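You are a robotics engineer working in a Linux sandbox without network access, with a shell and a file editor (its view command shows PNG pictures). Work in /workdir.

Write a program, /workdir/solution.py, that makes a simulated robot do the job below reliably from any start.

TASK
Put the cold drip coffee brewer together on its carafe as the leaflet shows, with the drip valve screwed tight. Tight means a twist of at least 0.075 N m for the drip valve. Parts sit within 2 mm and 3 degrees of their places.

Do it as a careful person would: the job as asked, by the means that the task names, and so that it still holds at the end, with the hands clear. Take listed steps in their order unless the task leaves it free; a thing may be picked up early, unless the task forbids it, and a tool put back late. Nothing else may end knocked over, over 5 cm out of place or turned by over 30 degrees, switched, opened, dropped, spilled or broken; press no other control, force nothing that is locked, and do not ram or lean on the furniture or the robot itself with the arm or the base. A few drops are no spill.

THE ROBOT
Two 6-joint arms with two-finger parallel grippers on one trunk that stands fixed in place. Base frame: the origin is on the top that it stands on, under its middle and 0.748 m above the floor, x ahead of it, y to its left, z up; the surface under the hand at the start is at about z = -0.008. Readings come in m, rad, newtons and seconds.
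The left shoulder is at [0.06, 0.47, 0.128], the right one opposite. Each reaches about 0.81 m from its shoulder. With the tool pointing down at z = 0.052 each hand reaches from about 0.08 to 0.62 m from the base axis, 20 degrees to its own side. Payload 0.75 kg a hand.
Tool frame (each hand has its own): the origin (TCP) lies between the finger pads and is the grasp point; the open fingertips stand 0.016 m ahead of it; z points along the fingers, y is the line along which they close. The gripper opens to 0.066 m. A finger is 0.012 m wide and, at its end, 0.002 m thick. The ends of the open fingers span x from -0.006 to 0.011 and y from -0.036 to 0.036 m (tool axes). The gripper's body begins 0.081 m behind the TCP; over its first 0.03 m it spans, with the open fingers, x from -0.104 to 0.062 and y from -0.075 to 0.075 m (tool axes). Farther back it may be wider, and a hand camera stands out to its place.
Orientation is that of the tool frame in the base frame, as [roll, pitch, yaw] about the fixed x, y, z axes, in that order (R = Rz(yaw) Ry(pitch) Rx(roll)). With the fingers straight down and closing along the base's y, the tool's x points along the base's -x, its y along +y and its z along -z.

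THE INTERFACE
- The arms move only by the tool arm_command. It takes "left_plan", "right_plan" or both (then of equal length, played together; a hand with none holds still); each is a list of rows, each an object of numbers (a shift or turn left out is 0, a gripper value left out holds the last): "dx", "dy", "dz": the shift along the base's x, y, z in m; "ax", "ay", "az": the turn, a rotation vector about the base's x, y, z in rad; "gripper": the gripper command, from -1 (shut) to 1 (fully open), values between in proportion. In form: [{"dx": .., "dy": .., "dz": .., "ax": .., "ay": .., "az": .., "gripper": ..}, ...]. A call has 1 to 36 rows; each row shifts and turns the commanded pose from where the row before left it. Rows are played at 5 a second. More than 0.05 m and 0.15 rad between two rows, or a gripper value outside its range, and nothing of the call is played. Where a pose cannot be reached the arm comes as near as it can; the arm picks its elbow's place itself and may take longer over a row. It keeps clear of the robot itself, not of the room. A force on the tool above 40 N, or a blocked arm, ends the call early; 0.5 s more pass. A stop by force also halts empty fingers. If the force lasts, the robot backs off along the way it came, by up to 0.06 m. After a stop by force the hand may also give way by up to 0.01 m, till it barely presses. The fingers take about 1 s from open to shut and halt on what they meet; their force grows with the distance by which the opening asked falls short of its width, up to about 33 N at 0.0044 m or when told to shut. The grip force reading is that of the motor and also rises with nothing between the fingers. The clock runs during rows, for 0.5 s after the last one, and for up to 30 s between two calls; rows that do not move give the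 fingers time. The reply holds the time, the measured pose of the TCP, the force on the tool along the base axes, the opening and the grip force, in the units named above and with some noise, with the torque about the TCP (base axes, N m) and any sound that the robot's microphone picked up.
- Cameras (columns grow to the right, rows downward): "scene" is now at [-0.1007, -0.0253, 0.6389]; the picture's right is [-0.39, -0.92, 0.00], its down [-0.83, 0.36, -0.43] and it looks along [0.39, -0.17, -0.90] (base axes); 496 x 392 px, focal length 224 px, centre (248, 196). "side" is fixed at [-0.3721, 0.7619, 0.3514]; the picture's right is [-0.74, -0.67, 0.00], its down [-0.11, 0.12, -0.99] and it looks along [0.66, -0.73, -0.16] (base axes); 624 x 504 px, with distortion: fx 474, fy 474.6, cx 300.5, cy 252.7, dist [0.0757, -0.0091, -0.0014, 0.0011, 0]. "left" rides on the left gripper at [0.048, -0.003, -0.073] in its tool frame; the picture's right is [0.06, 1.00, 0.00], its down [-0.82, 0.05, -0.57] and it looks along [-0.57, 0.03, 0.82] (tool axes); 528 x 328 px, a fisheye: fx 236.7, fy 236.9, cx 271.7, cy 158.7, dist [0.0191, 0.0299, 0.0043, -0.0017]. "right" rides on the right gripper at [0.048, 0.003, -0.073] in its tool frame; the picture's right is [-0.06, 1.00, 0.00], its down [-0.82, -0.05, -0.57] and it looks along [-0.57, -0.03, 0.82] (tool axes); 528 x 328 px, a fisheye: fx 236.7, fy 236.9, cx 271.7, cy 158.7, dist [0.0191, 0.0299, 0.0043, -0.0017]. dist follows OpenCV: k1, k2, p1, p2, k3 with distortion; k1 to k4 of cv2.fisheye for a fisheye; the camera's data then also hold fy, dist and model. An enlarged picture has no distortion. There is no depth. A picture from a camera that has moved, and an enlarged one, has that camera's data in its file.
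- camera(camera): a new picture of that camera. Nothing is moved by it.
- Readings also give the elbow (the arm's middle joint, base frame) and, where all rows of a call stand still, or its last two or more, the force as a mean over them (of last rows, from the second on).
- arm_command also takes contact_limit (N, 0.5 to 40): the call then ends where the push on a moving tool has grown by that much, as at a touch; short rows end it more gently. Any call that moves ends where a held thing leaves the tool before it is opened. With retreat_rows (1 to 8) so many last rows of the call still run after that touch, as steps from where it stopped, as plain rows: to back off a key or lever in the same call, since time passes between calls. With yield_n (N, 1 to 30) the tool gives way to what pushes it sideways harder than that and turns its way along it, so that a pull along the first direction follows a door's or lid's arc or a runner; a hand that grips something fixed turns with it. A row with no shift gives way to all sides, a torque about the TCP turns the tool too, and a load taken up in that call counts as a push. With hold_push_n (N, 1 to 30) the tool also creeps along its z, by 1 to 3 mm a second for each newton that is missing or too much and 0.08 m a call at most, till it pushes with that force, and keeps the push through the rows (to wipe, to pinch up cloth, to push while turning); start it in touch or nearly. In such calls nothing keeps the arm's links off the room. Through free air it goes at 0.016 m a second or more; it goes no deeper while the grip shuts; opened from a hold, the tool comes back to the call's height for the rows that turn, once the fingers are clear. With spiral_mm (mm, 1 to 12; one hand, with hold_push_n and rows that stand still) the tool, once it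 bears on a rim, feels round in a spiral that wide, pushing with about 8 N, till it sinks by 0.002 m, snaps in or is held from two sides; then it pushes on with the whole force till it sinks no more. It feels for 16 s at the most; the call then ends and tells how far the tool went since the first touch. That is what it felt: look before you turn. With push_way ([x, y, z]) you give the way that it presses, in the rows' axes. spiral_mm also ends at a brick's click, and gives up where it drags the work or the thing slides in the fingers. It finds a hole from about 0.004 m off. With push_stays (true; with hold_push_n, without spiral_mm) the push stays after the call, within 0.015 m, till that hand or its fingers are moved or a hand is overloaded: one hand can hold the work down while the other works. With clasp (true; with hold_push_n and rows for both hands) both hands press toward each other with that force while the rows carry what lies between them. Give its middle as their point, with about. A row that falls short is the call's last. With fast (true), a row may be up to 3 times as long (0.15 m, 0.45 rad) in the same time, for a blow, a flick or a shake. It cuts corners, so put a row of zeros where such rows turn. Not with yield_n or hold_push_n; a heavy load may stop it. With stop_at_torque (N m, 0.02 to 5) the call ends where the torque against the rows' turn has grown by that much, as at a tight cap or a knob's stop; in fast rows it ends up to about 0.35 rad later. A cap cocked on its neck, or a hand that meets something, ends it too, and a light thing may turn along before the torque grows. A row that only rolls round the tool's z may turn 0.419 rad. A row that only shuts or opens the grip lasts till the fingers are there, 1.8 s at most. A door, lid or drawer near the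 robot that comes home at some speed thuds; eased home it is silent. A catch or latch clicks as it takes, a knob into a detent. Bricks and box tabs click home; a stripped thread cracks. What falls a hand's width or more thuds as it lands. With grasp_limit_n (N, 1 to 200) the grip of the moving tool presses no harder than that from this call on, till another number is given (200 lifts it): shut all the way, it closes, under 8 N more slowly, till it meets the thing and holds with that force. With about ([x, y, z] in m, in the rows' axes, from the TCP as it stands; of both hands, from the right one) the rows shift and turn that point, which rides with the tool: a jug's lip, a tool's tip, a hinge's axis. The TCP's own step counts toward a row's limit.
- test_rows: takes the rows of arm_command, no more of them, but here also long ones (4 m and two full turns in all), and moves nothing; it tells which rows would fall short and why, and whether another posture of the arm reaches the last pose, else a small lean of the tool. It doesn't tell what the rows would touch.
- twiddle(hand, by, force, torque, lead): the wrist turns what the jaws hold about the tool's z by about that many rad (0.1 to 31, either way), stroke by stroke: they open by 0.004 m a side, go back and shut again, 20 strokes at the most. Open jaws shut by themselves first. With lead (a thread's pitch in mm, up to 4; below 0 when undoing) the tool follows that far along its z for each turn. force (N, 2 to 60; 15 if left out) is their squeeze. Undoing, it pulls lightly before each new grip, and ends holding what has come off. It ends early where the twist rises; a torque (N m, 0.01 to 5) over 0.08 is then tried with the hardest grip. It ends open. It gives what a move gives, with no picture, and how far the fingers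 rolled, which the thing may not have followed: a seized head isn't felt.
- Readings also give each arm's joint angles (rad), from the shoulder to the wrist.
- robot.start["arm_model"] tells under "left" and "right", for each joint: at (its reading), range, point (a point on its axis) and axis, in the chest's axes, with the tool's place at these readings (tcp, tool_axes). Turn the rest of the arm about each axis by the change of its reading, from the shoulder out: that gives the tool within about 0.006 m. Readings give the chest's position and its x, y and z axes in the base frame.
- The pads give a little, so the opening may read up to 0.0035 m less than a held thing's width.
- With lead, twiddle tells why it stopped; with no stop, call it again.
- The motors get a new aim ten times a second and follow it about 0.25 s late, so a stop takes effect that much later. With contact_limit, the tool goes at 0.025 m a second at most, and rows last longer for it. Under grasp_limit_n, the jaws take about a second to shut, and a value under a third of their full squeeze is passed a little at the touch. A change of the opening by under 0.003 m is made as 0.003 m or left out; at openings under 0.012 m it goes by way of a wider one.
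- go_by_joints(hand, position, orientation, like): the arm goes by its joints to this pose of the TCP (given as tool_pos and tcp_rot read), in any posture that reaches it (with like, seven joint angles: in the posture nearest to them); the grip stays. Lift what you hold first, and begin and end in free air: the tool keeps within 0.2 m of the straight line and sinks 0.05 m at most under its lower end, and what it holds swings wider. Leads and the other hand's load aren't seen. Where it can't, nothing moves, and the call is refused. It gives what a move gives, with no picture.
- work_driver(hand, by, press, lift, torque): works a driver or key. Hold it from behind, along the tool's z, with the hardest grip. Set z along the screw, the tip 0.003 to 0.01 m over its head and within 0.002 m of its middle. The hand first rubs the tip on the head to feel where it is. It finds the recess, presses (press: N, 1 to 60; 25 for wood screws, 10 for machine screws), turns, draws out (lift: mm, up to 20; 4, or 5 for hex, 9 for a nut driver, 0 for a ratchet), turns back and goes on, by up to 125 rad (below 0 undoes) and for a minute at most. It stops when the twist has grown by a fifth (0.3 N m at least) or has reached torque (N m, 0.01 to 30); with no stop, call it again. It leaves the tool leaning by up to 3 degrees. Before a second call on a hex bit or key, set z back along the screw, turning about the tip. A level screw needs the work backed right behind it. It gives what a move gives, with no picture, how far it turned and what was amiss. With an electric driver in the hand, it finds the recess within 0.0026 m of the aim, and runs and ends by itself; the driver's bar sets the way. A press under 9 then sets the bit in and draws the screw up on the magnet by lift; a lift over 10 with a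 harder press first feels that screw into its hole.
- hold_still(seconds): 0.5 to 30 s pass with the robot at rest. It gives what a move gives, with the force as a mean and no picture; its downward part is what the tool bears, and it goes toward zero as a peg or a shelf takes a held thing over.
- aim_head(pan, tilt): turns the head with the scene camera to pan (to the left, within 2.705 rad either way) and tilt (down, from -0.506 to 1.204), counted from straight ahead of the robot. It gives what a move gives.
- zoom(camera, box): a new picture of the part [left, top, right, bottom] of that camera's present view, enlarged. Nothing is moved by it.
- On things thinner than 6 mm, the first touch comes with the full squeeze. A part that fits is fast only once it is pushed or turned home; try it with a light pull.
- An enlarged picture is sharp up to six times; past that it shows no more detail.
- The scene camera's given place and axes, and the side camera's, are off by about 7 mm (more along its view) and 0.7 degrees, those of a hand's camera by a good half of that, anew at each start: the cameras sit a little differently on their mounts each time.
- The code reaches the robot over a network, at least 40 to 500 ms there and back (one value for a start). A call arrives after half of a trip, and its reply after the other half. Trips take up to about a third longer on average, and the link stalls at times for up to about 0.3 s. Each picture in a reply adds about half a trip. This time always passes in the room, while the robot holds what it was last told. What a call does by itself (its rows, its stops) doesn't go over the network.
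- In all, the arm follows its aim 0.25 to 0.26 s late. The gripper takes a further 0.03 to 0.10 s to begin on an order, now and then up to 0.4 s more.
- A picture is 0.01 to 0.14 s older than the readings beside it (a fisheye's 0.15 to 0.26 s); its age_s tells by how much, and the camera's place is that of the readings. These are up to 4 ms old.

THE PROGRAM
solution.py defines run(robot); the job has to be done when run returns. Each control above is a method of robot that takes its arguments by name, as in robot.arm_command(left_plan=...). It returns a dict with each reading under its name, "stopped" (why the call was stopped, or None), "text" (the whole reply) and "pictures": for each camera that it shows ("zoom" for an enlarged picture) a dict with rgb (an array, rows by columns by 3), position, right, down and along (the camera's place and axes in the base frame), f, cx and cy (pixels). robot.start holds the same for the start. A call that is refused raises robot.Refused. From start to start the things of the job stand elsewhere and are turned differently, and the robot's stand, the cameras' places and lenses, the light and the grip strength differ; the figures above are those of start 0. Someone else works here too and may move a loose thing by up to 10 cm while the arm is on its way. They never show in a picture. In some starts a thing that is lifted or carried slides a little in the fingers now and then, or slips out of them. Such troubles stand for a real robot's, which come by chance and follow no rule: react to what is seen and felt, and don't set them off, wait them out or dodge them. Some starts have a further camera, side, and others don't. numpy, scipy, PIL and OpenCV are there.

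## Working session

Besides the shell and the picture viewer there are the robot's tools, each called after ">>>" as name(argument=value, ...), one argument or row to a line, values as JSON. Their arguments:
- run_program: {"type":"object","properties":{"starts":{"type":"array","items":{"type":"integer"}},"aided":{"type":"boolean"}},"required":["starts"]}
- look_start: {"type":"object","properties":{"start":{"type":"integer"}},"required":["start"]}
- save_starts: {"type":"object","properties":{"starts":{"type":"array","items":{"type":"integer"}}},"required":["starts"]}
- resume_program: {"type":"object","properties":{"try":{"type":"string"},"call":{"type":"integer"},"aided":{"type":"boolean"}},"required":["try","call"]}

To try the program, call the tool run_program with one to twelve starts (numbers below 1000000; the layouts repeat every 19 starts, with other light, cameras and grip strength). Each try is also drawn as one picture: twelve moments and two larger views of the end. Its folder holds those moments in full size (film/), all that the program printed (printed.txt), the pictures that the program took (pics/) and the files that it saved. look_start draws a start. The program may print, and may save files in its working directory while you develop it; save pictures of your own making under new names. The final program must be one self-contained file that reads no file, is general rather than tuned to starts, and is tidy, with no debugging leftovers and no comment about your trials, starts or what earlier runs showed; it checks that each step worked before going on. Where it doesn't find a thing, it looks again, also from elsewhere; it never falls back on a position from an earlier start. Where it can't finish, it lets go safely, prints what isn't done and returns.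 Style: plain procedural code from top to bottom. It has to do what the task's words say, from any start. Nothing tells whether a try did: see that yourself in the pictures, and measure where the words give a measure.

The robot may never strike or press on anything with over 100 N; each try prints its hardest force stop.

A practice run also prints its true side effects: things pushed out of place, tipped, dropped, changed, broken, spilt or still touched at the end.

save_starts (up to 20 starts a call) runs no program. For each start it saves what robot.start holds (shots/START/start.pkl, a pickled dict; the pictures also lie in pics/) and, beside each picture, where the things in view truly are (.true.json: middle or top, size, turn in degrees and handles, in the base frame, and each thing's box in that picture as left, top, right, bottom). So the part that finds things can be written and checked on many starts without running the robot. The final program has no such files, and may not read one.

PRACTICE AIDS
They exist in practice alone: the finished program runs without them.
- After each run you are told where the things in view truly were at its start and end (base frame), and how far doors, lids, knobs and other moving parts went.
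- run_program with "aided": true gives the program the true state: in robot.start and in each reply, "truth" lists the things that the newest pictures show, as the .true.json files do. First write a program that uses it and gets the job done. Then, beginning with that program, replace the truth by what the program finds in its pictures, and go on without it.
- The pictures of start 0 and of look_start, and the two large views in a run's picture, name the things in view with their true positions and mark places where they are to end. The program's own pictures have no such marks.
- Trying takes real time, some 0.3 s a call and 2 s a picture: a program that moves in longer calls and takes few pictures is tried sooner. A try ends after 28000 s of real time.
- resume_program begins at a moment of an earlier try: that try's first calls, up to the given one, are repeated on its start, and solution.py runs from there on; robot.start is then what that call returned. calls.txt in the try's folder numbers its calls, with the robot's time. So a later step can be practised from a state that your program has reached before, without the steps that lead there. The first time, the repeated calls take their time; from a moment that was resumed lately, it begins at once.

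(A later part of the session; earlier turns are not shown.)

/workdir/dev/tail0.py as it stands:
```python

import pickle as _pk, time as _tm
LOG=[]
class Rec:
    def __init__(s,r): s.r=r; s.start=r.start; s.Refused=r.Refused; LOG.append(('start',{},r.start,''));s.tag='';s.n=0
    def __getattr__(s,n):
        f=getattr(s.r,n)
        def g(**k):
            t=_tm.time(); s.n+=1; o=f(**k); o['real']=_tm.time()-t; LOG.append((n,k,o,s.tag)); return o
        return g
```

```bash
cd /workdir && wc -l src/*.py && cat src/a_base.py src/e_skills.py
```

```text
  293 src/a_base.py
  286 src/b_vision.py
  199 src/c_motion.py
  121 src/d_survey.py
  131 src/e_skills.py
  217 src/f_job.py
 1247 total
"""Puts the cold drip brewer together on its carafe and screws the drip valve tight.

Every part is a body of revolution, so it is found by fitting its outline to the edges in a picture.
One Kalman filter holds the places of the parts and the errors of the arms and cameras.
"""
from types import SimpleNamespace

import cv2
import numpy as np
from numpy.linalg import inv, norm, solve
from scipy.spatial import ConvexHull
from scipy.spatial.transform import Rotation

MM = 0.001
UP = np.array([0.0, 0.0, 1.0])

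# ---------------------------------------------------------------- the parts (mm)

# Cross-sections as (radius, height). Solid ones hide what lies behind them, glass does not.
SOLID = {
    "collar": [[(24.15, 0), (30.4, 0), (32.2, 1.8), (32.2, 9), (41, 9), (41, 22), (40, 23), (32.85, 23),
                (31.65, 21.8), (31.65, 14), (25.15, 14), (24.15, 13), (24.15, 0)]],
    "lid": [[(3.8, 0), (25.9, 0), (27.3, 1.4), (27.3, 6.9), (31, 6.9), (31, 11.9), (30, 13), (12, 13),
             (12, 25), (11, 26), (5.5, 26), (3.8, 24), (3.8, 0)]],
    "basket": [[(0, 0), (21.4, 0), (23.35, 1.9), (23.35, 40), (27, 40), (27, 42.1), (23.35, 42.1),
                (23.35, 52), (21.25, 52), (20.3, 50.9), (20.3, 3), (0, 3)]],
    "tank": [[(4, 33.4), (7, 33.4), (7, 50.1), (5.65, 50.1), (4, 47.6), (4, 33.4)],
             [(31.01, 2.2), (31.1, 2.2), (31.1, 12.1), (31.01, 12.1), (31.01, 2.2)]],
    "spreader": [[(0, 0), (18.5, 0), (19.7, 1.2), (19.7, 6), (24.5, 6), (24.5, 17), (21.4, 17), (21.4, 8),
                  (0, 8)]],
    "stand": [[(0, 0), (28, 0), (28, 12), (10.95, 12), (10.95, 45), (0, 45)]],
    "valve": [[(0, 0), (2, 0), (3, 2), (3, 85), (9, 85), (10.55, 85.7), (11, 87), (11, 101.2),
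               (10.35, 102.3), (8.9, 103), (0, 103)]],
    "filter": [[(0, 0), (18.5, 0), (19.6, 0.9), (19.6, 2.9), (1.95, 2.9), (1.95, 28.5), (6, 29), (6.5, 29.8),
                (6.5, 38.6), (6.2, 39.5), (5, 40), (0, 40)]],
    "carafe": [],
}
GLASS = {
    "carafe": [[(0, 0), (38, 0), (43, 5.6), (43, 51.2), (36, 69), (36, 84.2), (34.5, 85), (33, 84.2),
                (33, 68.5), (39.9, 50.9), (39.9, 8.6), (0, 8.6)]],
    "tank": [[(31, 12.01), (31, 106), (27.85, 106)], [(31, 93.5)], [(31, 92)], [(27.85, 36.1)]],
}
# Corners (section, index) so gentle that they show only on the silhouette.
GENTLE = {
    "carafe": [(0, i) for i in (2, 3, 4, 8, 9)],
    "filter": [(0, i) for i in range(5, 11)],
    "valve": [(0, i) for i in range(4, 10)],
    "tank": [(0, 0), (2, 0)],
    "stand": [(0, 3)],
    "basket": [(0, 4)],
}
SECTIONS = {name: [np.array(s) * MM for s in SOLID[name] + GLASS.get(name, [])] for name in SOLID}
RADIUS = {name: np.vstack(SECTIONS[name])[:, 0].max() for name in SOLID}
HEIGHT = {name: np.vstack(SECTIONS[name])[:, 1].max() for name in SOLID}

# The leaflet's steps: what each part sits on, and how high its foot lies above that part's foot.
STEPS = {
    "collar": ("carafe", 76.5), "basket": ("collar", -26), "filter": ("basket", 3), "spreader": ("basket", 46),
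    "tank": ("collar", 14), "lid": ("tank", 99), "valve": ("tank", 44),
}
VALVE_IN_STAND = 3.7
TIGHT = 0.075   # N m

# The share of a part's outline that has to lie on edges for the head's camera to be sure of it.
SURE = {"collar": 0.62, "lid": 0.66, "basket": 0.64, "tank": 0.6, "spreader": 0.74, "stand": 0.7, "valve": 0.75,
        "filter": 0.72, "carafe": 0.54}

# How a part is held: distance of the grip from its axis (a wall is pinched where the part is too wide),
# height of the fingertips, width between them, and how much wider they open to let go.
GRIPS = {
    "carafe": (34.5, 75, 3, 16), "collar": (32.6, 6.5, 17, 14), "basket": (0, 44.2, 46.7, 7.5),
    "filter": (0, 33.5, 13, 4.2), "spreader": (0, 7.5, 49, 10), "tank": (0, 90, 62, 8), "lid": (0, 16, 24, 14),
    "valve": (0, 88, 22, 14),
}

# ---------------------------------------------------------------- the robot (m)

SHOULDER = {"left": np.array([0.06, 0.47, 0.1278]), "right": np.array([0.06, -0.47, 0.1278])}
UPPER_ARM, UPPER_LEAN, FOREARM, HAND = 0.3059, 0.1962, 0.3, 0.1998
WRIST_REACH, LINK_RADIUS = 0.582, 0.04
JOINT_LOW = np.array([-2.9, -1.7, 0.1, -1.4, -1.7, -2.85])
JOINT_HIGH = np.array([2.9, 1.18, 3.0, 1.4, 2.13, 2.85])
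FULL_GAP = 0.066
STROKE = 2.75                           # how far the wrist rolls to either side when screwing
STIFFNESS = 120                         # of the shoulder and the elbow, N m / rad
TIPS = np.array([0.004, 0.0, 0.016])    # the point between the fingertips, in the tool frame
HAND_VIEW = [150, 0, 390, 150]          # the part of a hand camera's view that shows the work
# Upright cylinders (x, y, radius, top) around the head's pole and the arms' feet.
OWN_BODY = [(0, 0, 0.055, 0.06), (0, 0, 0.035, 0.16), (-0.035, 0, 0.035, 1), (0.06, 0.47, 0.075, 0.18),
            (0.06, -0.47, 0.075, 0.18)]


class GiveUp(Exception):
    """The job cannot be finished."""


    """A step did not work and has to be tried anew."""


# ---------------------------------------------------------------- frames and kinematics

def rot(vector):
    return cv2.Rodrigues(np.array(vector, float))[0]


def frame(shift=(0, 0, 0), turn=(0, 0, 0)):
    pose = np.eye(4)
    pose[:3, :3] = turn if np.ndim(turn) == 2 else rot(turn)
    pose[:3, 3] = shift
    return pose


def apply(pose, points):
    return points @ pose[:3, :3].T + pose[:3, 3]


def nudged(pose, step):
    """The pose shifted and turned about its own origin by six numbers."""
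    return frame(pose[:3, 3] + step[:3], rot(step[3:]) @ pose[:3, :3])


def step_between(start, end):
    turn = Rotation.from_matrix(end[:3, :3] @ start[:3, :3].T).as_rotvec()
    return np.r_[end[:3, 3] - start[:3, 3], turn]


def raised(pose, by):
    return frame(UP * by) @ pose


def tilt_of(pose):
    return np.arccos(np.clip(pose[2, 2], -1, 1))


def elbow_of(hand, q):
    return SHOULDER[hand] + rot([0, 0, q[0]]) @ rot([0, q[1] + UPPER_LEAN, 0])[:, 2] * UPPER_ARM


def forward(hand, q):
    forearm = rot([0, 0, q[0]]) @ rot([0, q[1] + q[2], 0])
    tool = forearm @ rot([0, 0, q[3]]) @ rot([0, q[4], 0]) @ rot([0, 0, q[5]])
    return frame(elbow_of(hand, q) + forearm[:, 2] * FOREARM + tool[:, 2] * HAND, tool)


def wrist_of(hand, pose):
    return pose[:3, 3] - pose[:3, 2] * HAND - SHOULDER[hand]


def inverse(hand, pose):
    wrist = wrist_of(hand, pose)
    waist = np.arctan2(wrist[1], wrist[0])
    bend = np.arccos(min(1, (wrist @ wrist - UPPER_ARM ** 2 - FOREARM ** 2) / (2 * UPPER_ARM * FOREARM)))
    upper = np.arctan2(norm(wrist[:2]), wrist[2])
    upper -= np.arctan2(FOREARM * np.sin(bend), UPPER_ARM + FOREARM * np.cos(bend))
    rest = (rot([0, 0, waist]) @ rot([0, upper + bend, 0])).T @ pose[:3, :3]
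    return np.array([waist, upper - UPPER_LEAN, bend + UPPER_LEAN, np.arctan2(rest[1, 2], rest[0, 2]),
                     tilt_of(rest), np.arctan2(rest[2, 1], -rest[2, 0])])


# ---------------------------------------------------------------- what the robot believes

NOWHERE = frame([-9, 0, 0])


def new_world(robot):
    """All that is known: the filter's state, what rests on what, and the last readings."""
    w = SimpleNamespace(robot=robot, slot={}, arms={}, random=np.random.default_rng(0), overview=None, places=[])
    w.spread = {"table": [0.01], "scene": [0.008] * 3 + [0.014] * 3}
    for hand in SHOULDER:
        w.spread[hand, "joints"] = [0.04, 0.025, 0.025, 0.08, 0.04, 0.04]
        w.spread[hand, "sag"] = [0.01, 0.01]
        w.spread[hand, "base"] = [0.007] * 3 + [0.015, 0.015, 0]
        w.spread[hand, "tool"] = [0.003] * 3 + [0.005] * 3
        w.spread[hand, "wander"] = [0.0008] * 3 + [0.003] * 3
        w.spread[hand, "camera"] = [0.004] * 3 + [0.005] * 3
        arm = w.arms[hand] = SimpleNamespace(held=None, way=np.ones(6, int))
        arm.lag = np.array([[-2, 4, -12, -2, -2, -2], [2, 11, 0, 2, 2, 2]]) * 0.001
    size = 0
    for key, spread in {**w.spread, **{name: [0] * 6 for name in SOLID}}.items():
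        w.slot[key] = slice(size, size + len(spread))
        size += len(spread)
    w.mean, w.cov = np.zeros(size), np.zeros((size, size))
    w.rests = {name: ("table", NOWHERE) for name in SOLID}
    start_afresh(w)
    rest_on(w, "valve", "stand", frame(UP * VALVE_IN_STAND * MM), doubt(1.5, 0.5, 0.015))
    take_readings(w, robot.start)
    for hand, arm in w.arms.items():
        arm.order, arm.last_look = arm.q, arm.q
        arm.mount = inv(forward(hand, arm.q)) @ given_camera(robot.start["pictures"][hand])
    return w


def take_readings(w, reply):
    for hand, arm in w.arms.items():
        turn = Rotation.from_euler("xyz", reply[hand + "_tcp_rot"]).as_matrix()
        arm.q = inverse(hand, frame(reply[hand + "_tool_pos"], turn))
        arm.posture = reply[hand + "_joint angles"]
        arm.gap = reply[hand + "_finger_gap"]
        arm.twist = -turn[:, 2] @ reply[hand + "_wrist_torque"]


def given_camera(picture):
    axes = np.array([picture["right"], picture["down"], picture["along"]]).T
    return frame(picture["position"], Rotation.from_matrix(axes).as_matrix())


def loosen(w, key, spread, keep=1.0):
    """Keeps that share of what is known about an entry of the state, and adds new doubt to it."""
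    slot = w.slot[key]
    w.mean[slot] *= keep
    w.cov[slot] *= keep
    w.cov[:, slot] *= keep
    w.cov[slot, slot] += np.diag(np.square(spread))


def doubt(sideways, along, tilt):
    return [sideways * MM, sideways * MM, along * MM, tilt, tilt, 0]


def rest_on(w, name, parent, pose, spread):
    """From now on the part goes with its parent (table, part or hand), in whose frame it has this pose."""
    w.rests[name] = (parent, pose)
    loosen(w, name, spread, keep=0)


def lose_sight_of(w, name):
    rest_on(w, name, "table", NOWHERE, doubt(0, 0, 0))
    w.surveyed = False


def start_afresh(w):
    """Forgets where the things stand and what was learnt about the arms and cameras."""
    for key, spread in w.spread.items():
        loosen(w, key, spread, keep=0)
    for name in on_table(w):
        lose_sight_of(w, name)
    for arm in w.arms.values():
        arm.known = False


def lost(w):
    return [name for name in on_table(w) if w.rests[name][1][0, 3] == NOWHERE[0, 3]]


def true_tool(w, hand, q, state=None):
    """Where the tool really is when the motors read q."""
    state = w.mean if state is None else state
    joints, sag, base, tool, wander = (state[w.slot[hand, k]] for k in ("joints", "sag", "base", "tool", "wander"))
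    forearm_load = 0.5 * np.sin(q[1] + q[2])
    q = q + joints + [0, sag[0] * (0.9 * np.sin(q[1] + UPPER_LEAN) + forearm_load), sag[1] * forearm_load, 0, 0, 0]
    stand = nudged(frame(SHOULDER[hand]), base) @ frame(-SHOULDER[hand])
    return nudged(stand @ forward(hand, q), wander) @ frame(tool[:3], tool[3:])


def joints_for(w, hand, pose):
    """What the motors must read for the tool really to be at this pose."""
    aim = pose
    for _ in range(5):
        q = inverse(hand, aim)
        aim = pose @ inv(true_tool(w, hand, q)) @ forward(hand, q)
    return inverse(hand, aim)


def pose_of(w, name, state=None):
    """The pose of the table, a tool or a part in the base frame."""
    state = w.mean if state is None else state
    if name == "table":
        return frame(UP * state[w.slot["table"]])
    if name in w.arms:
        return true_tool(w, name, w.arms[name].q, state)
    parent, pose = w.rests[name]
    top = UP * HEIGHT[name]
    return pose_of(w, parent, state) @ pose @ nudged(frame(top), state[w.slot[name]]) @ frame(-top)


def camera_of(w, view, state=None):
    state = w.mean if state is None else state
    if view.camera == "scene":
        return view.given @ nudged(np.eye(4), state[w.slot["scene"]])
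    mount = nudged(w.arms[view.camera].mount, state[w.slot[view.camera, "camera"]])
    return pose_of(w, view.camera, state) @ mount


def pile(w, name):
    """The part and all that rests on it."""
    return [name] + [above for child, (parent, _) in w.rests.items() if parent == name for above in pile(w, child)]


def on_table(w):
    return [name for name in SOLID if w.rests[name][0] == "table"]


# ---------------------------------------------------------------- taking and placing

YAWS = np.linspace(0, 2 * np.pi, 36, endpoint=False)


def upright(pose):
    return frame(pose[:3, 3])


def foot_of(w, name):
    parent = w.rests[name][0]
    return name if parent == "table" else foot_of(w, parent)


def grip_frame(name, lean):
    """The tool's pose in the frame of a part that it holds."""
    aside, height = np.array(GRIPS[name][:2]) * MM
    return frame([0, aside, height], [0, np.pi - lean, 0]) @ frame(-TIPS)


def approach_gap(name):
    aside, _, width, play = GRIPS[name]
    return min(FULL_GAP, (width + (play if aside else 18)) * MM)


def is_gripped(arm, name):
    """Whether the fingers rest on the part. The collar still holds if it has slid to its thinner upper wall."""
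    width = GRIPS[name][2] * MM
    return max(1.5 * MM, width - (0.011 if name == "collar" else 0.0045)) < arm.gap < width + 0.0045


def choose_grip(w, hand, name, leans):
    grips = [frame(turn=UP * yaw) @ grip_frame(name, lean) for lean in leans for yaw in YAWS]
    points = hand_points(w, hand, approach_gap(name))
    index = best_choice(w, hand, upright(pose_of(w, name)) @ grips, 0.04, points, pile(w, foot_of(w, name)))
    if index is None:
        raise GiveUp(f"I cannot get at the {name}")
    return grips[index]


def pick(w, hand, name, leans):
    arm, foot = w.arms[hand], foot_of(w, name)
    set_gap(w, hand, FULL_GAP)
    get_to_know(w, hand)
    grip = choose_grip(w, hand, name, leans)
    depth = HEIGHT[name] - GRIPS[name][1] * MM

    def target():
        level = UP * GRIPS[name][1] * MM
        return frame(apply(pose_of(w, name), level) - level) @ grip

    travel(w, hand, raised(target(), depth + 0.04))
    look(w, hand, foot)
    settle(w, hand, raised(target(), depth + 0.012), 2 * MM)
    look(w, hand, foot)
    set_gap(w, hand, approach_gap(name))
    settle(w, hand, raised(target(), depth + 0.005))
    if lower(w, hand, target()) > 0.003:
        raise Again(f"the fingers met something over the {name}")
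    set_gap(w, hand, 0)
    if not is_gripped(arm, name):
        raise Again(f"the fingers did not close on the {name}")
    rest_on(w, name, hand, inv(pose_of(w, hand)) @ pose_of(w, name), doubt(1, 1, 0.04))
    arm.held = name
    look(w, hand)
    lift(w, hand, 0.06 if name == "valve" else 0.035)
    look(w, hand)


def holding_at(w, hand, seat, yaw):
    """The tool's pose that sets the held part upright with its foot at seat, turned by yaw."""
    grip = inv(pose_of(w, w.arms[hand].held)) @ pose_of(w, hand)
    return frame(seat, UP * (yaw - np.arctan2(-grip[0, 1], grip[1, 1]))) @ grip


def choose_yaw(w, hand, seat, lift, but, step_back=0.0):
    points = hand_points(w, hand, w.arms[hand].gap + 0.012)
    points = np.vstack([points, points - [step_back, 0, lift]])
    index = best_choice(w, hand, [holding_at(w, hand, seat, yaw) for yaw in YAWS], lift, points, but)
    return None if index is None else YAWS[index]


def let_go(w, hand):
    arm = w.arms[hand]
    set_gap(w, hand, arm.gap + (GRIPS[arm.held][3] if arm.held else 12) * MM)
    arm.held = None
    lift(w, hand, 0.045)
    set_gap(w, hand, FULL_GAP)


def seat_of(w, parent, rise):
    return apply(pose_of(w, parent), UP * rise * MM)


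def put_on(w, parent, rise):
    """Sets what the right hand holds into another part, with its foot so many mm above that part's foot."""
    hand, name, foot = "right", w.arms["right"].held, foot_of(w, parent)
    sink = max(pose_of(w, n)[2, 3] + HEIGHT[n] for n in pile(w, foot)) - seat_of(w, parent, rise)[2]
    step_back = 0.045
    yaw = choose_yaw(w, hand, seat_of(w, parent, rise), sink + 0.014, pile(w, foot), step_back)
    if yaw is None:
        raise GiveUp(f"the {name}'s place is out of reach")

    def target(above, back=0.0):
        return holding_at(w, hand, seat_of(w, parent, rise) + around(back, yaw, above), yaw)

    travel(w, hand, target(sink + 0.035, step_back))
    look(w, hand, foot)
    settle(w, hand, target(sink + 0.014), 2 * MM)
    look(w, hand)
    settle(w, hand, target(sink + 0.006))
    lower(w, hand, target(0), press=0.002)
    look(w, hand)
    if pose_of(w, name)[2, 3] - seat_of(w, parent, rise)[2] > 0.004:
        lift(w, hand, sink)
        raise Again(f"the {name} does not go into its place")
    rest_on(w, name, parent, frame(UP * rise * MM), doubt(0.7, 1, 0.01))
    let_go(w, hand)


def sits_right(w, name):
    """Whether a part sits in its place, as the right hand sees it from above."""
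    view = hand_view(w, "right")
    track(w, view, "carafe", 0.45, doubt(6, 0, 0))
    if (track(w, view, name, SURE[name] - 0.15, doubt(4, 5, 0.12)) or 0) < SURE[name] - 0.15:
        lose_sight_of(w, name)
        raise Again(f"the {name} is not on the brewer")
    off = w.mean[w.slot[name]]
    return norm(off[:2]) < 0.002 and abs(off[2]) < 0.003 and norm(off[3:]) < 0.05
```

```bash
cd /workdir && cat src/f_job.py
```

```text
def look_bare(w, spots, radius):
    """Around which of these places the head's last picture shows nothing but the table."""
    disc = around(np.linspace(0, radius, 24)[:, None], YAWS, 0).reshape(-1, 3)
    pixels = project(w.overview, apply(inv(camera_of(w, w.overview)), spots[:, None] + disc))
    edges = cv2.remap(norm(edge_map(w.overview, 1), axis=2), pixels.astype(np.float32), None, cv2.INTER_LINEAR)
    return edges.max(1) < 0.22


def free_spots(w, name, farthest, room):
    """Bare places on the table, at most so far from the right shoulder, the handiest first."""
    spots = np.mgrid[0.12:0.42:0.015, -0.45:0.13:0.015, 0:1].reshape(3, -1).T + pose_of(w, "table")[:3, 3]
    reach = norm((spots - SHOULDER["right"])[:, :2], axis=1)
    cylinders = obstacles(w, [name])
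    gaps = (norm(spots[:, None, :2] - cylinders[:, :2], axis=2) - cylinders[:, 2]).min(1) - RADIUS[name]
    usable = (reach > 0.21) & (reach < farthest) & (gaps > 0.015) & look_bare(w, spots, RADIUS[name] + 0.012)
    cost = norm(spots - pose_of(w, name)[:3, 3], axis=1) - 10 * np.minimum(gaps, room)
    cost += 3 * np.maximum(overhang(w, spots), -0.03) + 3 * np.maximum(reach, farthest - 0.05)
    return [spots[i] for i in np.argsort(cost) if usable[i]]


def shift(w, hand, name, farthest, room):
    """Moves a part to a free place on the table nearer to the right arm."""
    if w.arms[hand].held != name:
        pick(w, hand, name, (0.25, 0.35, 0.5, 0.65) if hand == "left" else (0, 0.15, 0.3, 0.45, 0.6))
    for spot in free_spots(w, name, farthest, room):
        yaw = choose_yaw(w, hand, spot, 0.03, [])
        if yaw is not None:
            break
    else:
        w.surveyed = False
        raise Again(f"there is no free place for the {name}")
    travel(w, hand, raised(holding_at(w, hand, spot, yaw), 0.035))
    look(w, hand)
    settle(w, hand, raised(holding_at(w, hand, spot, yaw), 0.01), 2 * MM)
    lower(w, hand, holding_at(w, hand, spot, yaw), press=MM)
    rest_on(w, name, "table", frame(spot * [1, 1, 0]), doubt(3, 0.3, 0.003))
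    let_go(w, hand)
    look(w, hand, name)
    if hand == "left":
        park(w, hand)


def distance_from(w, hand, name):
    return norm((pose_of(w, name)[:3, 3] - SHOULDER[hand])[:2])


def bring_near(w, name, farthest):
    """Has the left hand pass a part over if it lies too far away for the right one."""
    far = distance_from(w, "right", name) > max(farthest, distance_from(w, "left", name))
    if w.arms["left"].held == name or (far and name in on_table(w) and free_spots(w, name, farthest - 0.015, 0)):
        park(w, "right")
        shift(w, "left", name, farthest - 0.015, 0.04)


def stand_carafe(w):
    """Makes sure that the bare carafe stands where the right hand can work from straight above."""
    if "carafe" in on_table(w) and 0.2 < distance_from(w, "right", "carafe") < 0.405:
        return
    if w.arms["right"].held not in (None, "carafe"):
        shift(w, "right", w.arms["right"].held, 0.52, 0.04)
    bring_near(w, "carafe", 0.64)
    shift(w, "right", "carafe", 0.39, 0.06)


def fit_part(w, name):
    if w.rests[name][0] == STEPS[name][0]:
        travel(w, "right", frame(apply(pose_of(w, name), UP * HEIGHT[name]) + UP * 0.06, [0, np.pi, 0]))
        if sits_right(w, name):
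            return
    if pile(w, "carafe") == ["carafe"]:
        stand_carafe(w)
    bring_near(w, name, 0.565 if name == "filter" else 0.6)
    if w.arms["right"].held != name:
        pick(w, "right", name, (0, 0.1) if name == "filter" else (0, 0.1, 0.2, 0.3, 0.4))
    put_on(w, *STEPS[name])
    if not sits_right(w, name):
        raise Again(f"the {name} does not sit in its place")


# ---------------------------------------------------------------- screwing

def over_valve(w):
    """The tool's pose around the valve's knob, with the wrist rolled back."""
    pose = frame(apply(pose_of(w, "valve"), UP * (0.089 + TIPS[2])), [0, np.pi, 0])
    return pose @ frame(turn=-UP * (STROKE + joints_for(w, "right", pose)[5]))


def roll(w, angle, pace, **limits):
    """Rolls the right wrist and no other joint. Tells whether it was stopped."""
    arm = w.arms["right"]
    count = int(abs(angle) / pace) + 1
    turn = forward("right", arm.order)[:3, 2] * angle / count
    rows = [dict(zip(("ax", "ay", "az"), turn.tolist()))] * count + [{"dx": 0.0}]
    stopped = command(w, "right", rows, **limits)
    arm.order = arm.q if stopped else arm.order + [0, 0, 0, 0, 0, angle]
    if stopped and "torque" not in stopped:
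        raise Again(stopped)
    return stopped


def screw_stroke(w, push):
    """Grips the knob, turns it as far as the wrist or the thread goes, and lets go. Gives the angle and the twist.

    Pushing down meanwhile keeps the tank from turning along.
    """
    arm = w.arms["right"]
    settle(w, "right", over_valve(w))
    set_gap(w, "right", 0)
    if not is_gripped(arm, "valve"):
        raise Again("the fingers did not close on the valve")
    at_ease = np.where(levers(arm.q), arm.q + lag_of(arm, arm.q).mean(0), arm.order)
    pushing, twist = at_ease + levers(arm.q) * push / STIFFNESS, 0
    send(w, "right", [pushing], 0.008)
    if roll(w, 2 * STROKE - 0.2, 0.2, stop_at_torque=1.5 * TIGHT):
        send(w, "right", [np.r_[pushing[:5], arm.q[5]]], 0.008)
        for _ in range(8):
            roll(w, 0.04, 0.015)
            twist = max(twist, arm.twist)
            if twist > 2.2 * TIGHT:
                break
    angle = arm.q[5] + STROKE
    send(w, "right", [np.r_[at_ease[:5], arm.q[5]]], 0.012)
    set_gap(w, "right", 0.042)
    roll(w, -STROKE - arm.order[5], 0.4)
    return angle, twist - abs(arm.twist)


def screw_in(w):
    """Turns the valve down its thread until it withstands more than the twist asked for.

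    If it does so before the end of its three turns, a new grip has to confirm that.
    """
    travel(w, "right", raised(over_valve(w), 0.03))
    turned, was_tight = 0, False
    for _ in range(8):
        look(w, "right", "carafe")
        angle, twist = screw_stroke(w, 12 if turned < 19 else 16)
        turned += angle
        tight = twist > 1.3 * TIGHT
        if tight and (turned > 17 or (was_tight and angle < 1)):
            return let_go(w, "right")
        was_tight = tight
    raise GiveUp("the valve does not get tight")


# ---------------------------------------------------------------- the job

def note_loss(w, arm):
    """A part has left the fingers: into the place that it was over, or to somewhere on the table."""
    name, arm.held = arm.held, None
    for parent, rise in [STEPS.get(name)] * (name in STEPS) + [("stand", VALVE_IN_STAND)] * (name == "valve"):
        if norm((pose_of(w, name)[:3, 3] - seat_of(w, parent, rise))[:2]) < 0.012:
            return rest_on(w, name, parent, frame(UP * rise * MM), doubt(1.5, 1, 0.015))
    lose_sight_of(w, name)


def back_off(w):
    """Brings the hands into free air after a step has failed."""
    for hand, arm in w.arms.items():
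        take_readings(w, w.robot.hold_still(seconds=0.5))
        if arm.held and not is_gripped(arm, arm.held):
            note_loss(w, arm)
        if arm.held:
            lift(w, hand, 0.02)
        elif arm.gap < FULL_GAP - MM:
            let_go(w, hand)
            w.surveyed = False
        take_command(w, hand)


def keep_trying(w, step, *arguments):
    reason = None
    for attempt in range(8):
        try:
            if attempt:
                back_off(w)
            if attempt in (3, 6) and not any(arm.held for arm in w.arms.values()):
                start_afresh(w)
            if not w.surveyed:
                survey(w)
            return step(w, *arguments)
        except (Again, w.robot.Refused) as trouble:
            reason = str(trouble)
    raise GiveUp(reason)


def clear_hands(w):
    """Puts down what the hands still hold, and takes them away from the work."""
    for hand, arm in w.arms.items():
        if arm.held == "valve":
            put_on(w, "stand", VALVE_IN_STAND)
        elif arm.held:
            shift(w, hand, arm.held, 0.7, 0.03)
        elif arm.gap < FULL_GAP - MM:
            let_go(w, hand)
        park(w, hand)


def run(robot):
    w = new_world(robot)
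    to_do = [(f"fit the {name}", fit_part, name) for name in STEPS] + [("screw the valve tight", screw_in)]
    try:
        for hand in w.arms:
            take_command(w, hand)
        while to_do:
            keep_trying(w, *to_do[0][1:])
            to_do.pop(0)
        print("The brewer is put together and its valve is tight.")
    except (GiveUp, robot.Refused) as trouble:
        print(f"Not done: {', '.join(step[0] for step in to_do)} ({trouble}).")
    try:
        w.surveyed = True
        keep_trying(w, clear_hands)
    except GiveUp as trouble:
        print(f"Not done: clear the hands ({trouble}).")
```

```bash
cd /workdir && cat src/c_motion.py src/d_survey.py
```

```text
# ---------------------------------------------------------------- moving

def take_command(w, hand):
    """Tells the arm to stay where it is, so that the pose from which its rows count is known exactly."""
    arm = w.arms[hand]
    arm.order = arm.q + lag_of(arm, arm.q).mean(0)
    pose = forward(hand, arm.order)
    turn = Rotation.from_matrix(pose[:3, :3]).as_euler("xyz")
    reply = w.robot.go_by_joints(hand=hand, position=pose[:3, 3].tolist(), orientation=turn.tolist(), like=arm.posture)
    take_readings(w, reply)


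def command(w, hand, rows, **limits):
    """Plays the rows. Gives the reason if they were stopped."""
    reply = w.robot.arm_command(**{hand + "_plan": rows}, **limits)
    take_readings(w, reply)
    return reply["stopped"] or ("the arm fell short" if "hand out of reach" in reply["text"] else None)


def send(w, hand, orders, stride):
    arm, rows = w.arms[hand], []
    for order in orders:
        step = step_between(forward(hand, arm.order), forward(hand, order))
        count = int(max(norm(step[:3]) / stride, norm(step[3:]) / 0.145)) + 1
        rows += [dict(zip(("dx", "dy", "dz", "ax", "ay", "az"), (step / count).tolist()))] * count
        arm.order = order
    rows.append({"dx": 0.0})
    for first in range(0, len(rows), 36):
        stopped = command(w, hand, rows[first:first + 36])
        if stopped:
            arm.order = arm.q
            raise Again(stopped)


def levers(q):
    """How far the wrist lies ahead of the shoulder and of the elbow, as entries for all six joints."""
    forearm = FOREARM * np.sin(q[1] + q[2])
    return np.array([0, UPPER_ARM * np.sin(q[1] + UPPER_LEAN) + forearm, forearm, 0, 0, 0])


def lag_of(arm, q):
    """How far the joints stay behind their orders, turning backward and forward. The shoulder's grows with reach."""
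    return arm.lag + np.outer([-0.1, -0.04], [0, levers(q)[1], 0, 0, 0, 0])


def drive(w, hand, path, stride=0.035, free=True):
    """Takes the joints along a path of readings.

    The orders lead by the joints' lag, which is measured anew after each move through free air.
    """
    arm = w.arms[hand]
    orders, joints = [], np.arange(6)
    for last, q in zip([arm.q, *path], path):
        arm.way = np.where(abs(q - last) > 0.0012, q > last, arm.way)
        orders.append(q + lag_of(arm, q)[arm.way, joints])
    send(w, hand, orders, stride)
    if free:
        arm.lag[arm.way, joints] += np.clip(0.7 * (path[-1] - arm.q), -0.01, 0.01)


def set_gap(w, hand, gap):
    if abs(w.arms[hand].gap - gap) > MM:
        command(w, hand, [{"gripper": float(np.clip(2 * gap / FULL_GAP - 1, -1, 1))}] * 2)


def settle(w, hand, pose, within=0.8 * MM):
    """Brings the tool to a pose near by, correcting until the readings agree."""
    for _ in range(5):
        drive(w, hand, line(w, hand, pose_of(w, hand), pose), stride=0.012)
        miss = step_between(pose_of(w, hand), pose)
        if norm(miss[:2]) < within and abs(miss[2]) < 3 * within and norm(miss[3:5]) < 10 * within:
            return


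def within_reach(w, hand, pose):
    """The readings for a pose, with the tool leaning outward as far as the arm's length demands."""
    outward = (pose[:3, 3] - SHOULDER[hand]) * [1, 1, 0]
    for lean in np.arange(0, 1.3, 0.04):
        q = joints_for(w, hand, nudged(pose, np.r_[0, 0, 0, np.cross(outward, UP) * lean / norm(outward)]))
        if norm(wrist_of(hand, forward(hand, q))) < WRIST_REACH + 0.006 and q[4] < JOINT_HIGH[4] + 0.02:
            break
    return q


def reachable(hand, q):
    return norm(wrist_of(hand, forward(hand, q))) < WRIST_REACH and all(q > JOINT_LOW) and all(q < JOINT_HIGH)


def line(w, hand, start, end):
    step = step_between(start, end)
    count = int(norm(step[:3]) / 0.025) + 1
    return [within_reach(w, hand, nudged(start, step * (i + 1) / count)) for i in range(count)]


def lift(w, hand, by):
    start = pose_of(w, hand)
    drive(w, hand, line(w, hand, start, raised(start, by)), stride=0.01)


def hand_points(w, hand, gap):
    """Points on the fingers, their rail, both camera housings and the held part, in the tool frame."""
    finger = [(x, 3 + 0.41 * back, 16 - back) for back in range(0, 70, 10) for x in (-0.37 * back, 2, 9 + 0.3 * back)]
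    body = [(x, y, -68) for x in (-32, 0, 32) for y in range(-75, 76, 25)]
    body += [(x, y, z) for x, z in ((45, -64), (68, -70), (-60, -115), (-85, -105), (-106, -103)) for y in (-20, 20)]
    points = both_fingers(finger, gap) + [np.array(body) * MM]
    held = w.arms[hand].held
    if held:
        corners = np.vstack(SECTIONS[held])
        rings = around(corners[:, :1], np.linspace(0, 2 * np.pi, 12, endpoint=False), corners[:, 1:])
        points.append(apply(inv(pose_of(w, hand)) @ pose_of(w, held), rings.reshape(-1, 3)))
    return np.vstack(points)


def obstacles(w, but=()):
    """Upright cylinders (x, y, radius, top) around the parts and the robot itself."""
    found = list(OWN_BODY)
    for name in (n for foot in on_table(w) for n in pile(w, foot) if n not in but):
        pose = pose_of(w, name)
        x, y, z = apply(pose, UP * HEIGHT[name] / 2)
        sine, cosine = np.sin(tilt_of(pose)), abs(pose[2, 2])
        found.append((x, y, RADIUS[name] + sine * HEIGHT[name] / 2, z + cosine * HEIGHT[name] / 2 + sine * RADIUS[name]))
    return np.array(found)


def clearance(points, cylinders):
    aside = norm(points[:, None, :2] - cylinders[:, :2], axis=2) - cylinders[:, 2]
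    return np.maximum(aside, points[:, 2:] - cylinders[:, 3]).min()


def room_at(w, hand, q, points, cylinders):
    """The least distance of the arm's links and of the hand's points from the cylinders."""
    tool = true_tool(w, hand, q)
    wrist = apply(tool, -UP * HAND)
    links = np.vstack([np.linspace(elbow_of(hand, q), wrist, 12), np.linspace(wrist, apply(tool, -UP * 0.11), 4)])
    return min(clearance(apply(tool, points), cylinders), clearance(links, cylinders) - LINK_RADIUS)


def travel(w, hand, goal):
    """Goes up, across and down to a pose, over or around all that stands in the way."""
    start = pose_of(w, hand)
    points, cylinders = hand_points(w, hand, w.arms[hand].gap), obstacles(w)
    for height in np.arange(max(start[2, 3], goal[2, 3]), 0.45, 0.015):
        over_start, over_goal = raised(start, height - start[2, 3]), raised(goal, height - goal[2, 3])
        first, last = within_reach(w, hand, over_start), within_reach(w, hand, over_goal)
        count = int(max(norm((over_goal - over_start)[:3, 3]) / 0.03, abs(last - first).max() / 0.12)) + 2
        for swerve in (0, 0.15, -0.15):
            across = np.linspace(first, last, 2 * count + 1)
            across[:, 0] += swerve * np.sin(np.linspace(0, np.pi, len(across)))
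            if all(room_at(w, hand, q, points, cylinders) > min(0.006 + 0.002 * count, 0.02) for q in across[1:]):
                path = [*line(w, hand, start, over_start), *across[2::2], *line(w, hand, over_goal, goal)]
                return drive(w, hand, path)
    raise Again("there is no free way")


def park(w, hand):
    pose = frame(SHOULDER[hand] + [0.19, 0, 0.17], [0, np.pi, 0])
    if norm(step_between(pose_of(w, hand), pose)[:3]) > 0.03:
        travel(w, hand, pose)


def overhang(w, points):
    """How far the points lie outside the ground between the robot and the parts, where other things may stand."""
    ground = cv2.convexHull(np.array([SHOULDER["right"][:2], (0, 0), *w.places], np.float32))
    return np.array([-cv2.pointPolygonTest(ground, (x, y), True) for x, y, _ in points])


def best_choice(w, hand, choices, lift, points, but):
    """Which of these tool poses the arm reaches with most ease and room, also from so much higher up."""
    cylinders = obstacles(w, but)
    cylinders[:len(OWN_BODY), 2] += 0.02
    rated = []
    for index, pose in enumerate(choices):
        if norm(wrist_of(hand, raised(pose, lift))) > WRIST_REACH + 0.05:
            continue
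        q = joints_for(w, hand, pose)
        room = room_at(w, hand, q, points, cylinders)
        if room > 0.003 and reachable(hand, q) and reachable(hand, joints_for(w, hand, raised(pose, lift))):
            strain = max(norm(wrist_of(hand, pose)), 0.555) + 0.1 * (np.pi - tilt_of(pose)) + 0.001 * abs(q[5])
            rated.append((strain - min(room, 0.02) + 0.15 * max(*overhang(w, apply(pose, points)), 0.03), index))
    return min(rated)[1] if rated else None


def lower(w, hand, goal, press=0.0):
    """Lowers the tool to a pose in small steps. Gives how far above it the tool was held up.

    The arm is soft, so asking for a few mm more than it can go presses with a few newtons only.
    """
    arm = w.arms[hand]
    ask = left = pose_of(w, hand)[2, 3] - goal[2, 3]
    while left > MM - press * (ask > -press) and left - ask < 0.006:
        ask = max(-press, ask - np.clip((ask + press) / 2.2, 0.002, 0.009)) if ask > -press else ask - 0.0015
        aim = joints_for(w, hand, raised(goal, ask))
        drive(w, hand, [aim], stride=0.005, free=False)
        left = pose_of(w, hand)[2, 3] - goal[2, 3]
        aside = joints_for(w, hand, raised(goal, max(left, ask))) - arm.q
        arm.lag[arm.way, np.arange(6)] += np.clip(0.5 * aside, -0.002, 0.002)
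    return left


# ---------------------------------------------------------------- looking from the head

def take_overview(w, pan):
    """One sharp picture of the table, put together from enlarged tiles."""
    w.robot.aim_head(pan=pan, tilt=1.04)
    height, width = w.robot.start["pictures"]["scene"]["rgb"].shape[:2]
    wide, high = width // 4, height // 4
    tiles = [[w.robot.zoom(camera="scene", box=[left, top, left + wide, top + high])["pictures"]["zoom"]
              for left in range(0, width, wide)] for top in range(high // 2, height - high, high)]
    rgb = np.vstack([np.hstack([tile["rgb"] for tile in row]) for row in tiles])
    return make_view("scene", {**tiles[0][0], "rgb": rgb})


def best_place(w, view, name, attitude, taken):
    """Searches the table for the part, with what rests on it. Gives the best score and pose."""
    names = pile(w, name)
    group = {n: attitude @ inv(pose_of(w, name)) @ pose_of(w, n) for n in names}
    table = inv(camera_of(w, view)) @ pose_of(w, "table")
    shifts = np.mgrid[-0.04:0.04:0.002, -0.04:0.04:0.002, 0:1].reshape(3, -1).T
    rough = []
    for patch in np.mgrid[0:0.57:0.08, -0.6:0.61:0.08, 0:1].reshape(3, -1).T:
        pieces, _ = outline_and_motion(view, names, {n: table @ frame(patch) @ group[n] for n in names})
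        if len(pieces) >= 25:
            scores = rough_scores(view, pieces, (shifts @ table[:3, :3].T)[:, None])
            for other in taken:
                scores[norm((patch + shifts - pose_of(w, other)[:3, 3])[:, :2], axis=1) < RADIUS[other]] = 0
            rough.append((scores.max(), frame(patch + shifts[scores.argmax()])))
    prior = np.kron(np.ones((len(names),) * 2), np.diag(np.square(doubt(8, 8, 0))))
    prior += np.diag(np.square(doubt(1, 1, 0.015) * len(names)))
    fits = [(0.0, None)]
    for _, place in sorted(rough, key=lambda r: -r[0])[:5]:
        poses = {n: table @ place @ group[n] for n in names}
        fits.append((refine(view, names, poses, prior, np.zeros(len(prior)))[0], place @ attitude))
    return max(fits, key=lambda fit: fit[0])


def find(w, view, name, taken):
    """Searches a view for a part that stands on the table, and tells whether it was found."""
    score, pose = best_place(w, view, name, np.eye(4), taken)
    if score >= SURE[name]:
        rest_on(w, name, "table", pose, doubt(30, 0.3, 0.003))
        observe(w, view, pile(w, name))
    return score >= SURE[name]


def views_of_table(w):
    """The table as the head sees it, then with the head turned, then from above through the right hand."""
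    yield w.overview
    for pan in (-0.5, 0.4):
        yield take_overview(w, pan)
    for x, y in ((0.36, -0.4), (0.36, -0.2), (0.25, -0.08), (0.2, -0.3)):
        travel(w, "right", frame([x, y, 0.3], [0, np.pi - 0.2, 0]))
        yield hand_view(w, "right")


def survey(w):
    """Moves the arms out of the picture, checks where the parts are, and searches for those not there."""
    for hand in w.arms:
        park(w, hand)
    w.overview = take_overview(w, 0.0)
    seen = [name for name in on_table(w) if (observe(w, w.overview, pile(w, name), SURE[name]) or 0) >= SURE[name]]
    for view in views_of_table(w):
        for name in on_table(w) if view is w.overview else lost(w):
            if name not in seen and find(w, view, name, seen):
                seen.append(name)
        if not lost(w):
            w.places += [pose_of(w, name)[:2, 3] for name in seen]
            w.surveyed = True
            return
    raise GiveUp(f"I cannot find the {lost(w)[0]}")


# ---------------------------------------------------------------- looking from a hand

def hand_view(w, hand):
    arm = w.arms[hand]
    view = make_view(hand, w.robot.zoom(camera=hand, box=HAND_VIEW)["pictures"]["zoom"], arm.gap)
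    keep = np.exp(-0.02 - norm((arm.q - arm.last_look) * [1, 1, 1, 1, 1, 0.3]) / 0.6)
    loosen(w, (hand, "wander"), np.multiply(w.spread[hand, "wander"], np.sqrt(1 - keep ** 2)), keep)
    arm.last_look = arm.q
    if arm.held is None:
        observe(w, view, [hand], 0.7)
    return view


def get_to_know(w, hand):
    """Looks at several parts at once, from several sides, to learn the errors of an arm and its camera."""
    if w.arms[hand].known:
        return
    places = sorted((pose_of(w, name)[:3, 3] - SHOULDER[hand] * [1, 1, 0] for name in on_table(w)), key=norm)
    middle, matches = np.mean(places[:5], axis=0), 0
    bearing = np.arctan2(middle[1], middle[0])
    for turn, height in ((0, 0.24), (0.8, 0.2), (-0.8, 0.17)):
        over = SHOULDER[hand] * [1, 1, 0] + around(np.clip(norm(middle), 0.3, 0.5), bearing, height)
        travel(w, hand, frame(over, UP * (bearing + turn)) @ frame([-0.05, 0, 0], [0, np.pi, 0]))
        matches += (observe(w, hand_view(w, hand), on_table(w), 0.52) or 0) >= 0.52
    if matches < 2:
        w.surveyed = False
        raise Again(f"the {hand} hand does not see the parts where the head saw them")
    w.arms[hand].known = True


def look(w, hand, wanted=None):
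    """Looks at the held part and at the things on the table. The wanted one has to be about where it was."""
    view = hand_view(w, hand)
    held = w.arms[hand].held
    if held:
        loosen(w, held, doubt(0.2, 0.2, 0.003))
        score = track(w, view, held, SURE[held] - 0.15, doubt(3, 4, 0.08))
        if score is not None and score < SURE[held] - 0.15:
            raise Again(f"the {held} is not in the hand as it should be")
    if wanted:
        loosen(w, wanted, doubt(0.5, 0, 0))
        if (track(w, view, wanted, SURE[wanted] - 0.1, doubt(6, 0, 0)) or 0) < SURE[wanted] - 0.1:
            lose_sight_of(w, wanted)
            raise Again(f"the {wanted} is not where it was")
    for name in on_table(w):
        if name != wanted:
            observe(w, view, pile(w, name), SURE[name])
```

```bash
cd /workdir/dev && cat t.sh b.sh; bash t.sh 023_start8 60 96 | cut -c1-220
```

```text
# t.sh RUN [from [to]] : trace without side observations
awk -v a=${2:-0} -v b=${3:-99999} '$1>=a&&$1<=b' /workdir/runs/$1*/trace.txt | grep -v 'obs [a-z+]* [01]\.[0-9]* d\|set_gap [1-9]' | sed 's/  */ /g; s/-0\.0\b/0/g; s/ 0\.0\b/ 0/g' | cut -c1-140
cd /workdir && cat src/*.py dev/tail0.py dev/tail.py > solution.py && python -m py_compile solution.py
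 61 settle [-0.4 0.5 0.2][0.3 -0.1 0] n=1
 66 lower [-0.1 -0.2 -3.1][0.2 -0.1 0] n=5
 67 set_gap 0->49.3 n=1
 68 obs basket 0.86 0.86 d [0.6 -1.0 0.9] on right [-1.0 -1.6 -3.8] ax [-0.6 -2.7]
 70 obs basket 0.85 0.85 d [0.1 0 0.1] on right [-1.0 -1.7 -3.9] ax [-0.5 -2.7]
 70 put_on collar
 71 travel [71 -112 181][1.6 0.3 -2.1][-0.1 0 -0.1] n=1
 72 obs basket 0.84 0.84 d [0.0 0 0] on right [-1.0 -1.7 -3.9] ax [-0.6 -2.7]
 72 obs carafe+ 0.91 0.91 d [0.1 -0.1 0.1] on carafe [0.2 -0.1 76.4] ax [-0.1 0.2]
 73 settle [0.7 -1.0 -0.7][0.1 0.1 0.1] n=1
 74 obs basket 0.89 0.89 d [0.0 0 0] on right [-1.0 -1.7 -3.9] ax [-0.5 -2.7]
 76 settle [0.2 -0.1 -0.1][-0.1 -0.2 0.1] n=2
 87 lower [-0.1 0.7 1.1][0.4 0 0.1] n=11
 88 obs basket 0.86 0.87 d [0 -0.3 0] on right [-0.9 -1.7 -3.9] ax [-0.8 -2.8]
 88 let_go right
 91 sits_right basket
 92 obs carafe++ 0.36 0.33 d [0.0 0 0] on collar [0.0 0 -26.0] ax [-0.1 0.1]
 92 obs basket 0.37 0.43 d [0.0 0 0] on collar [0.0 0 -26.0] ax [-0.1 0.1]
 92 !! Again('the basket is not on the brewer')
 92 back_off
 95 let_go right
```

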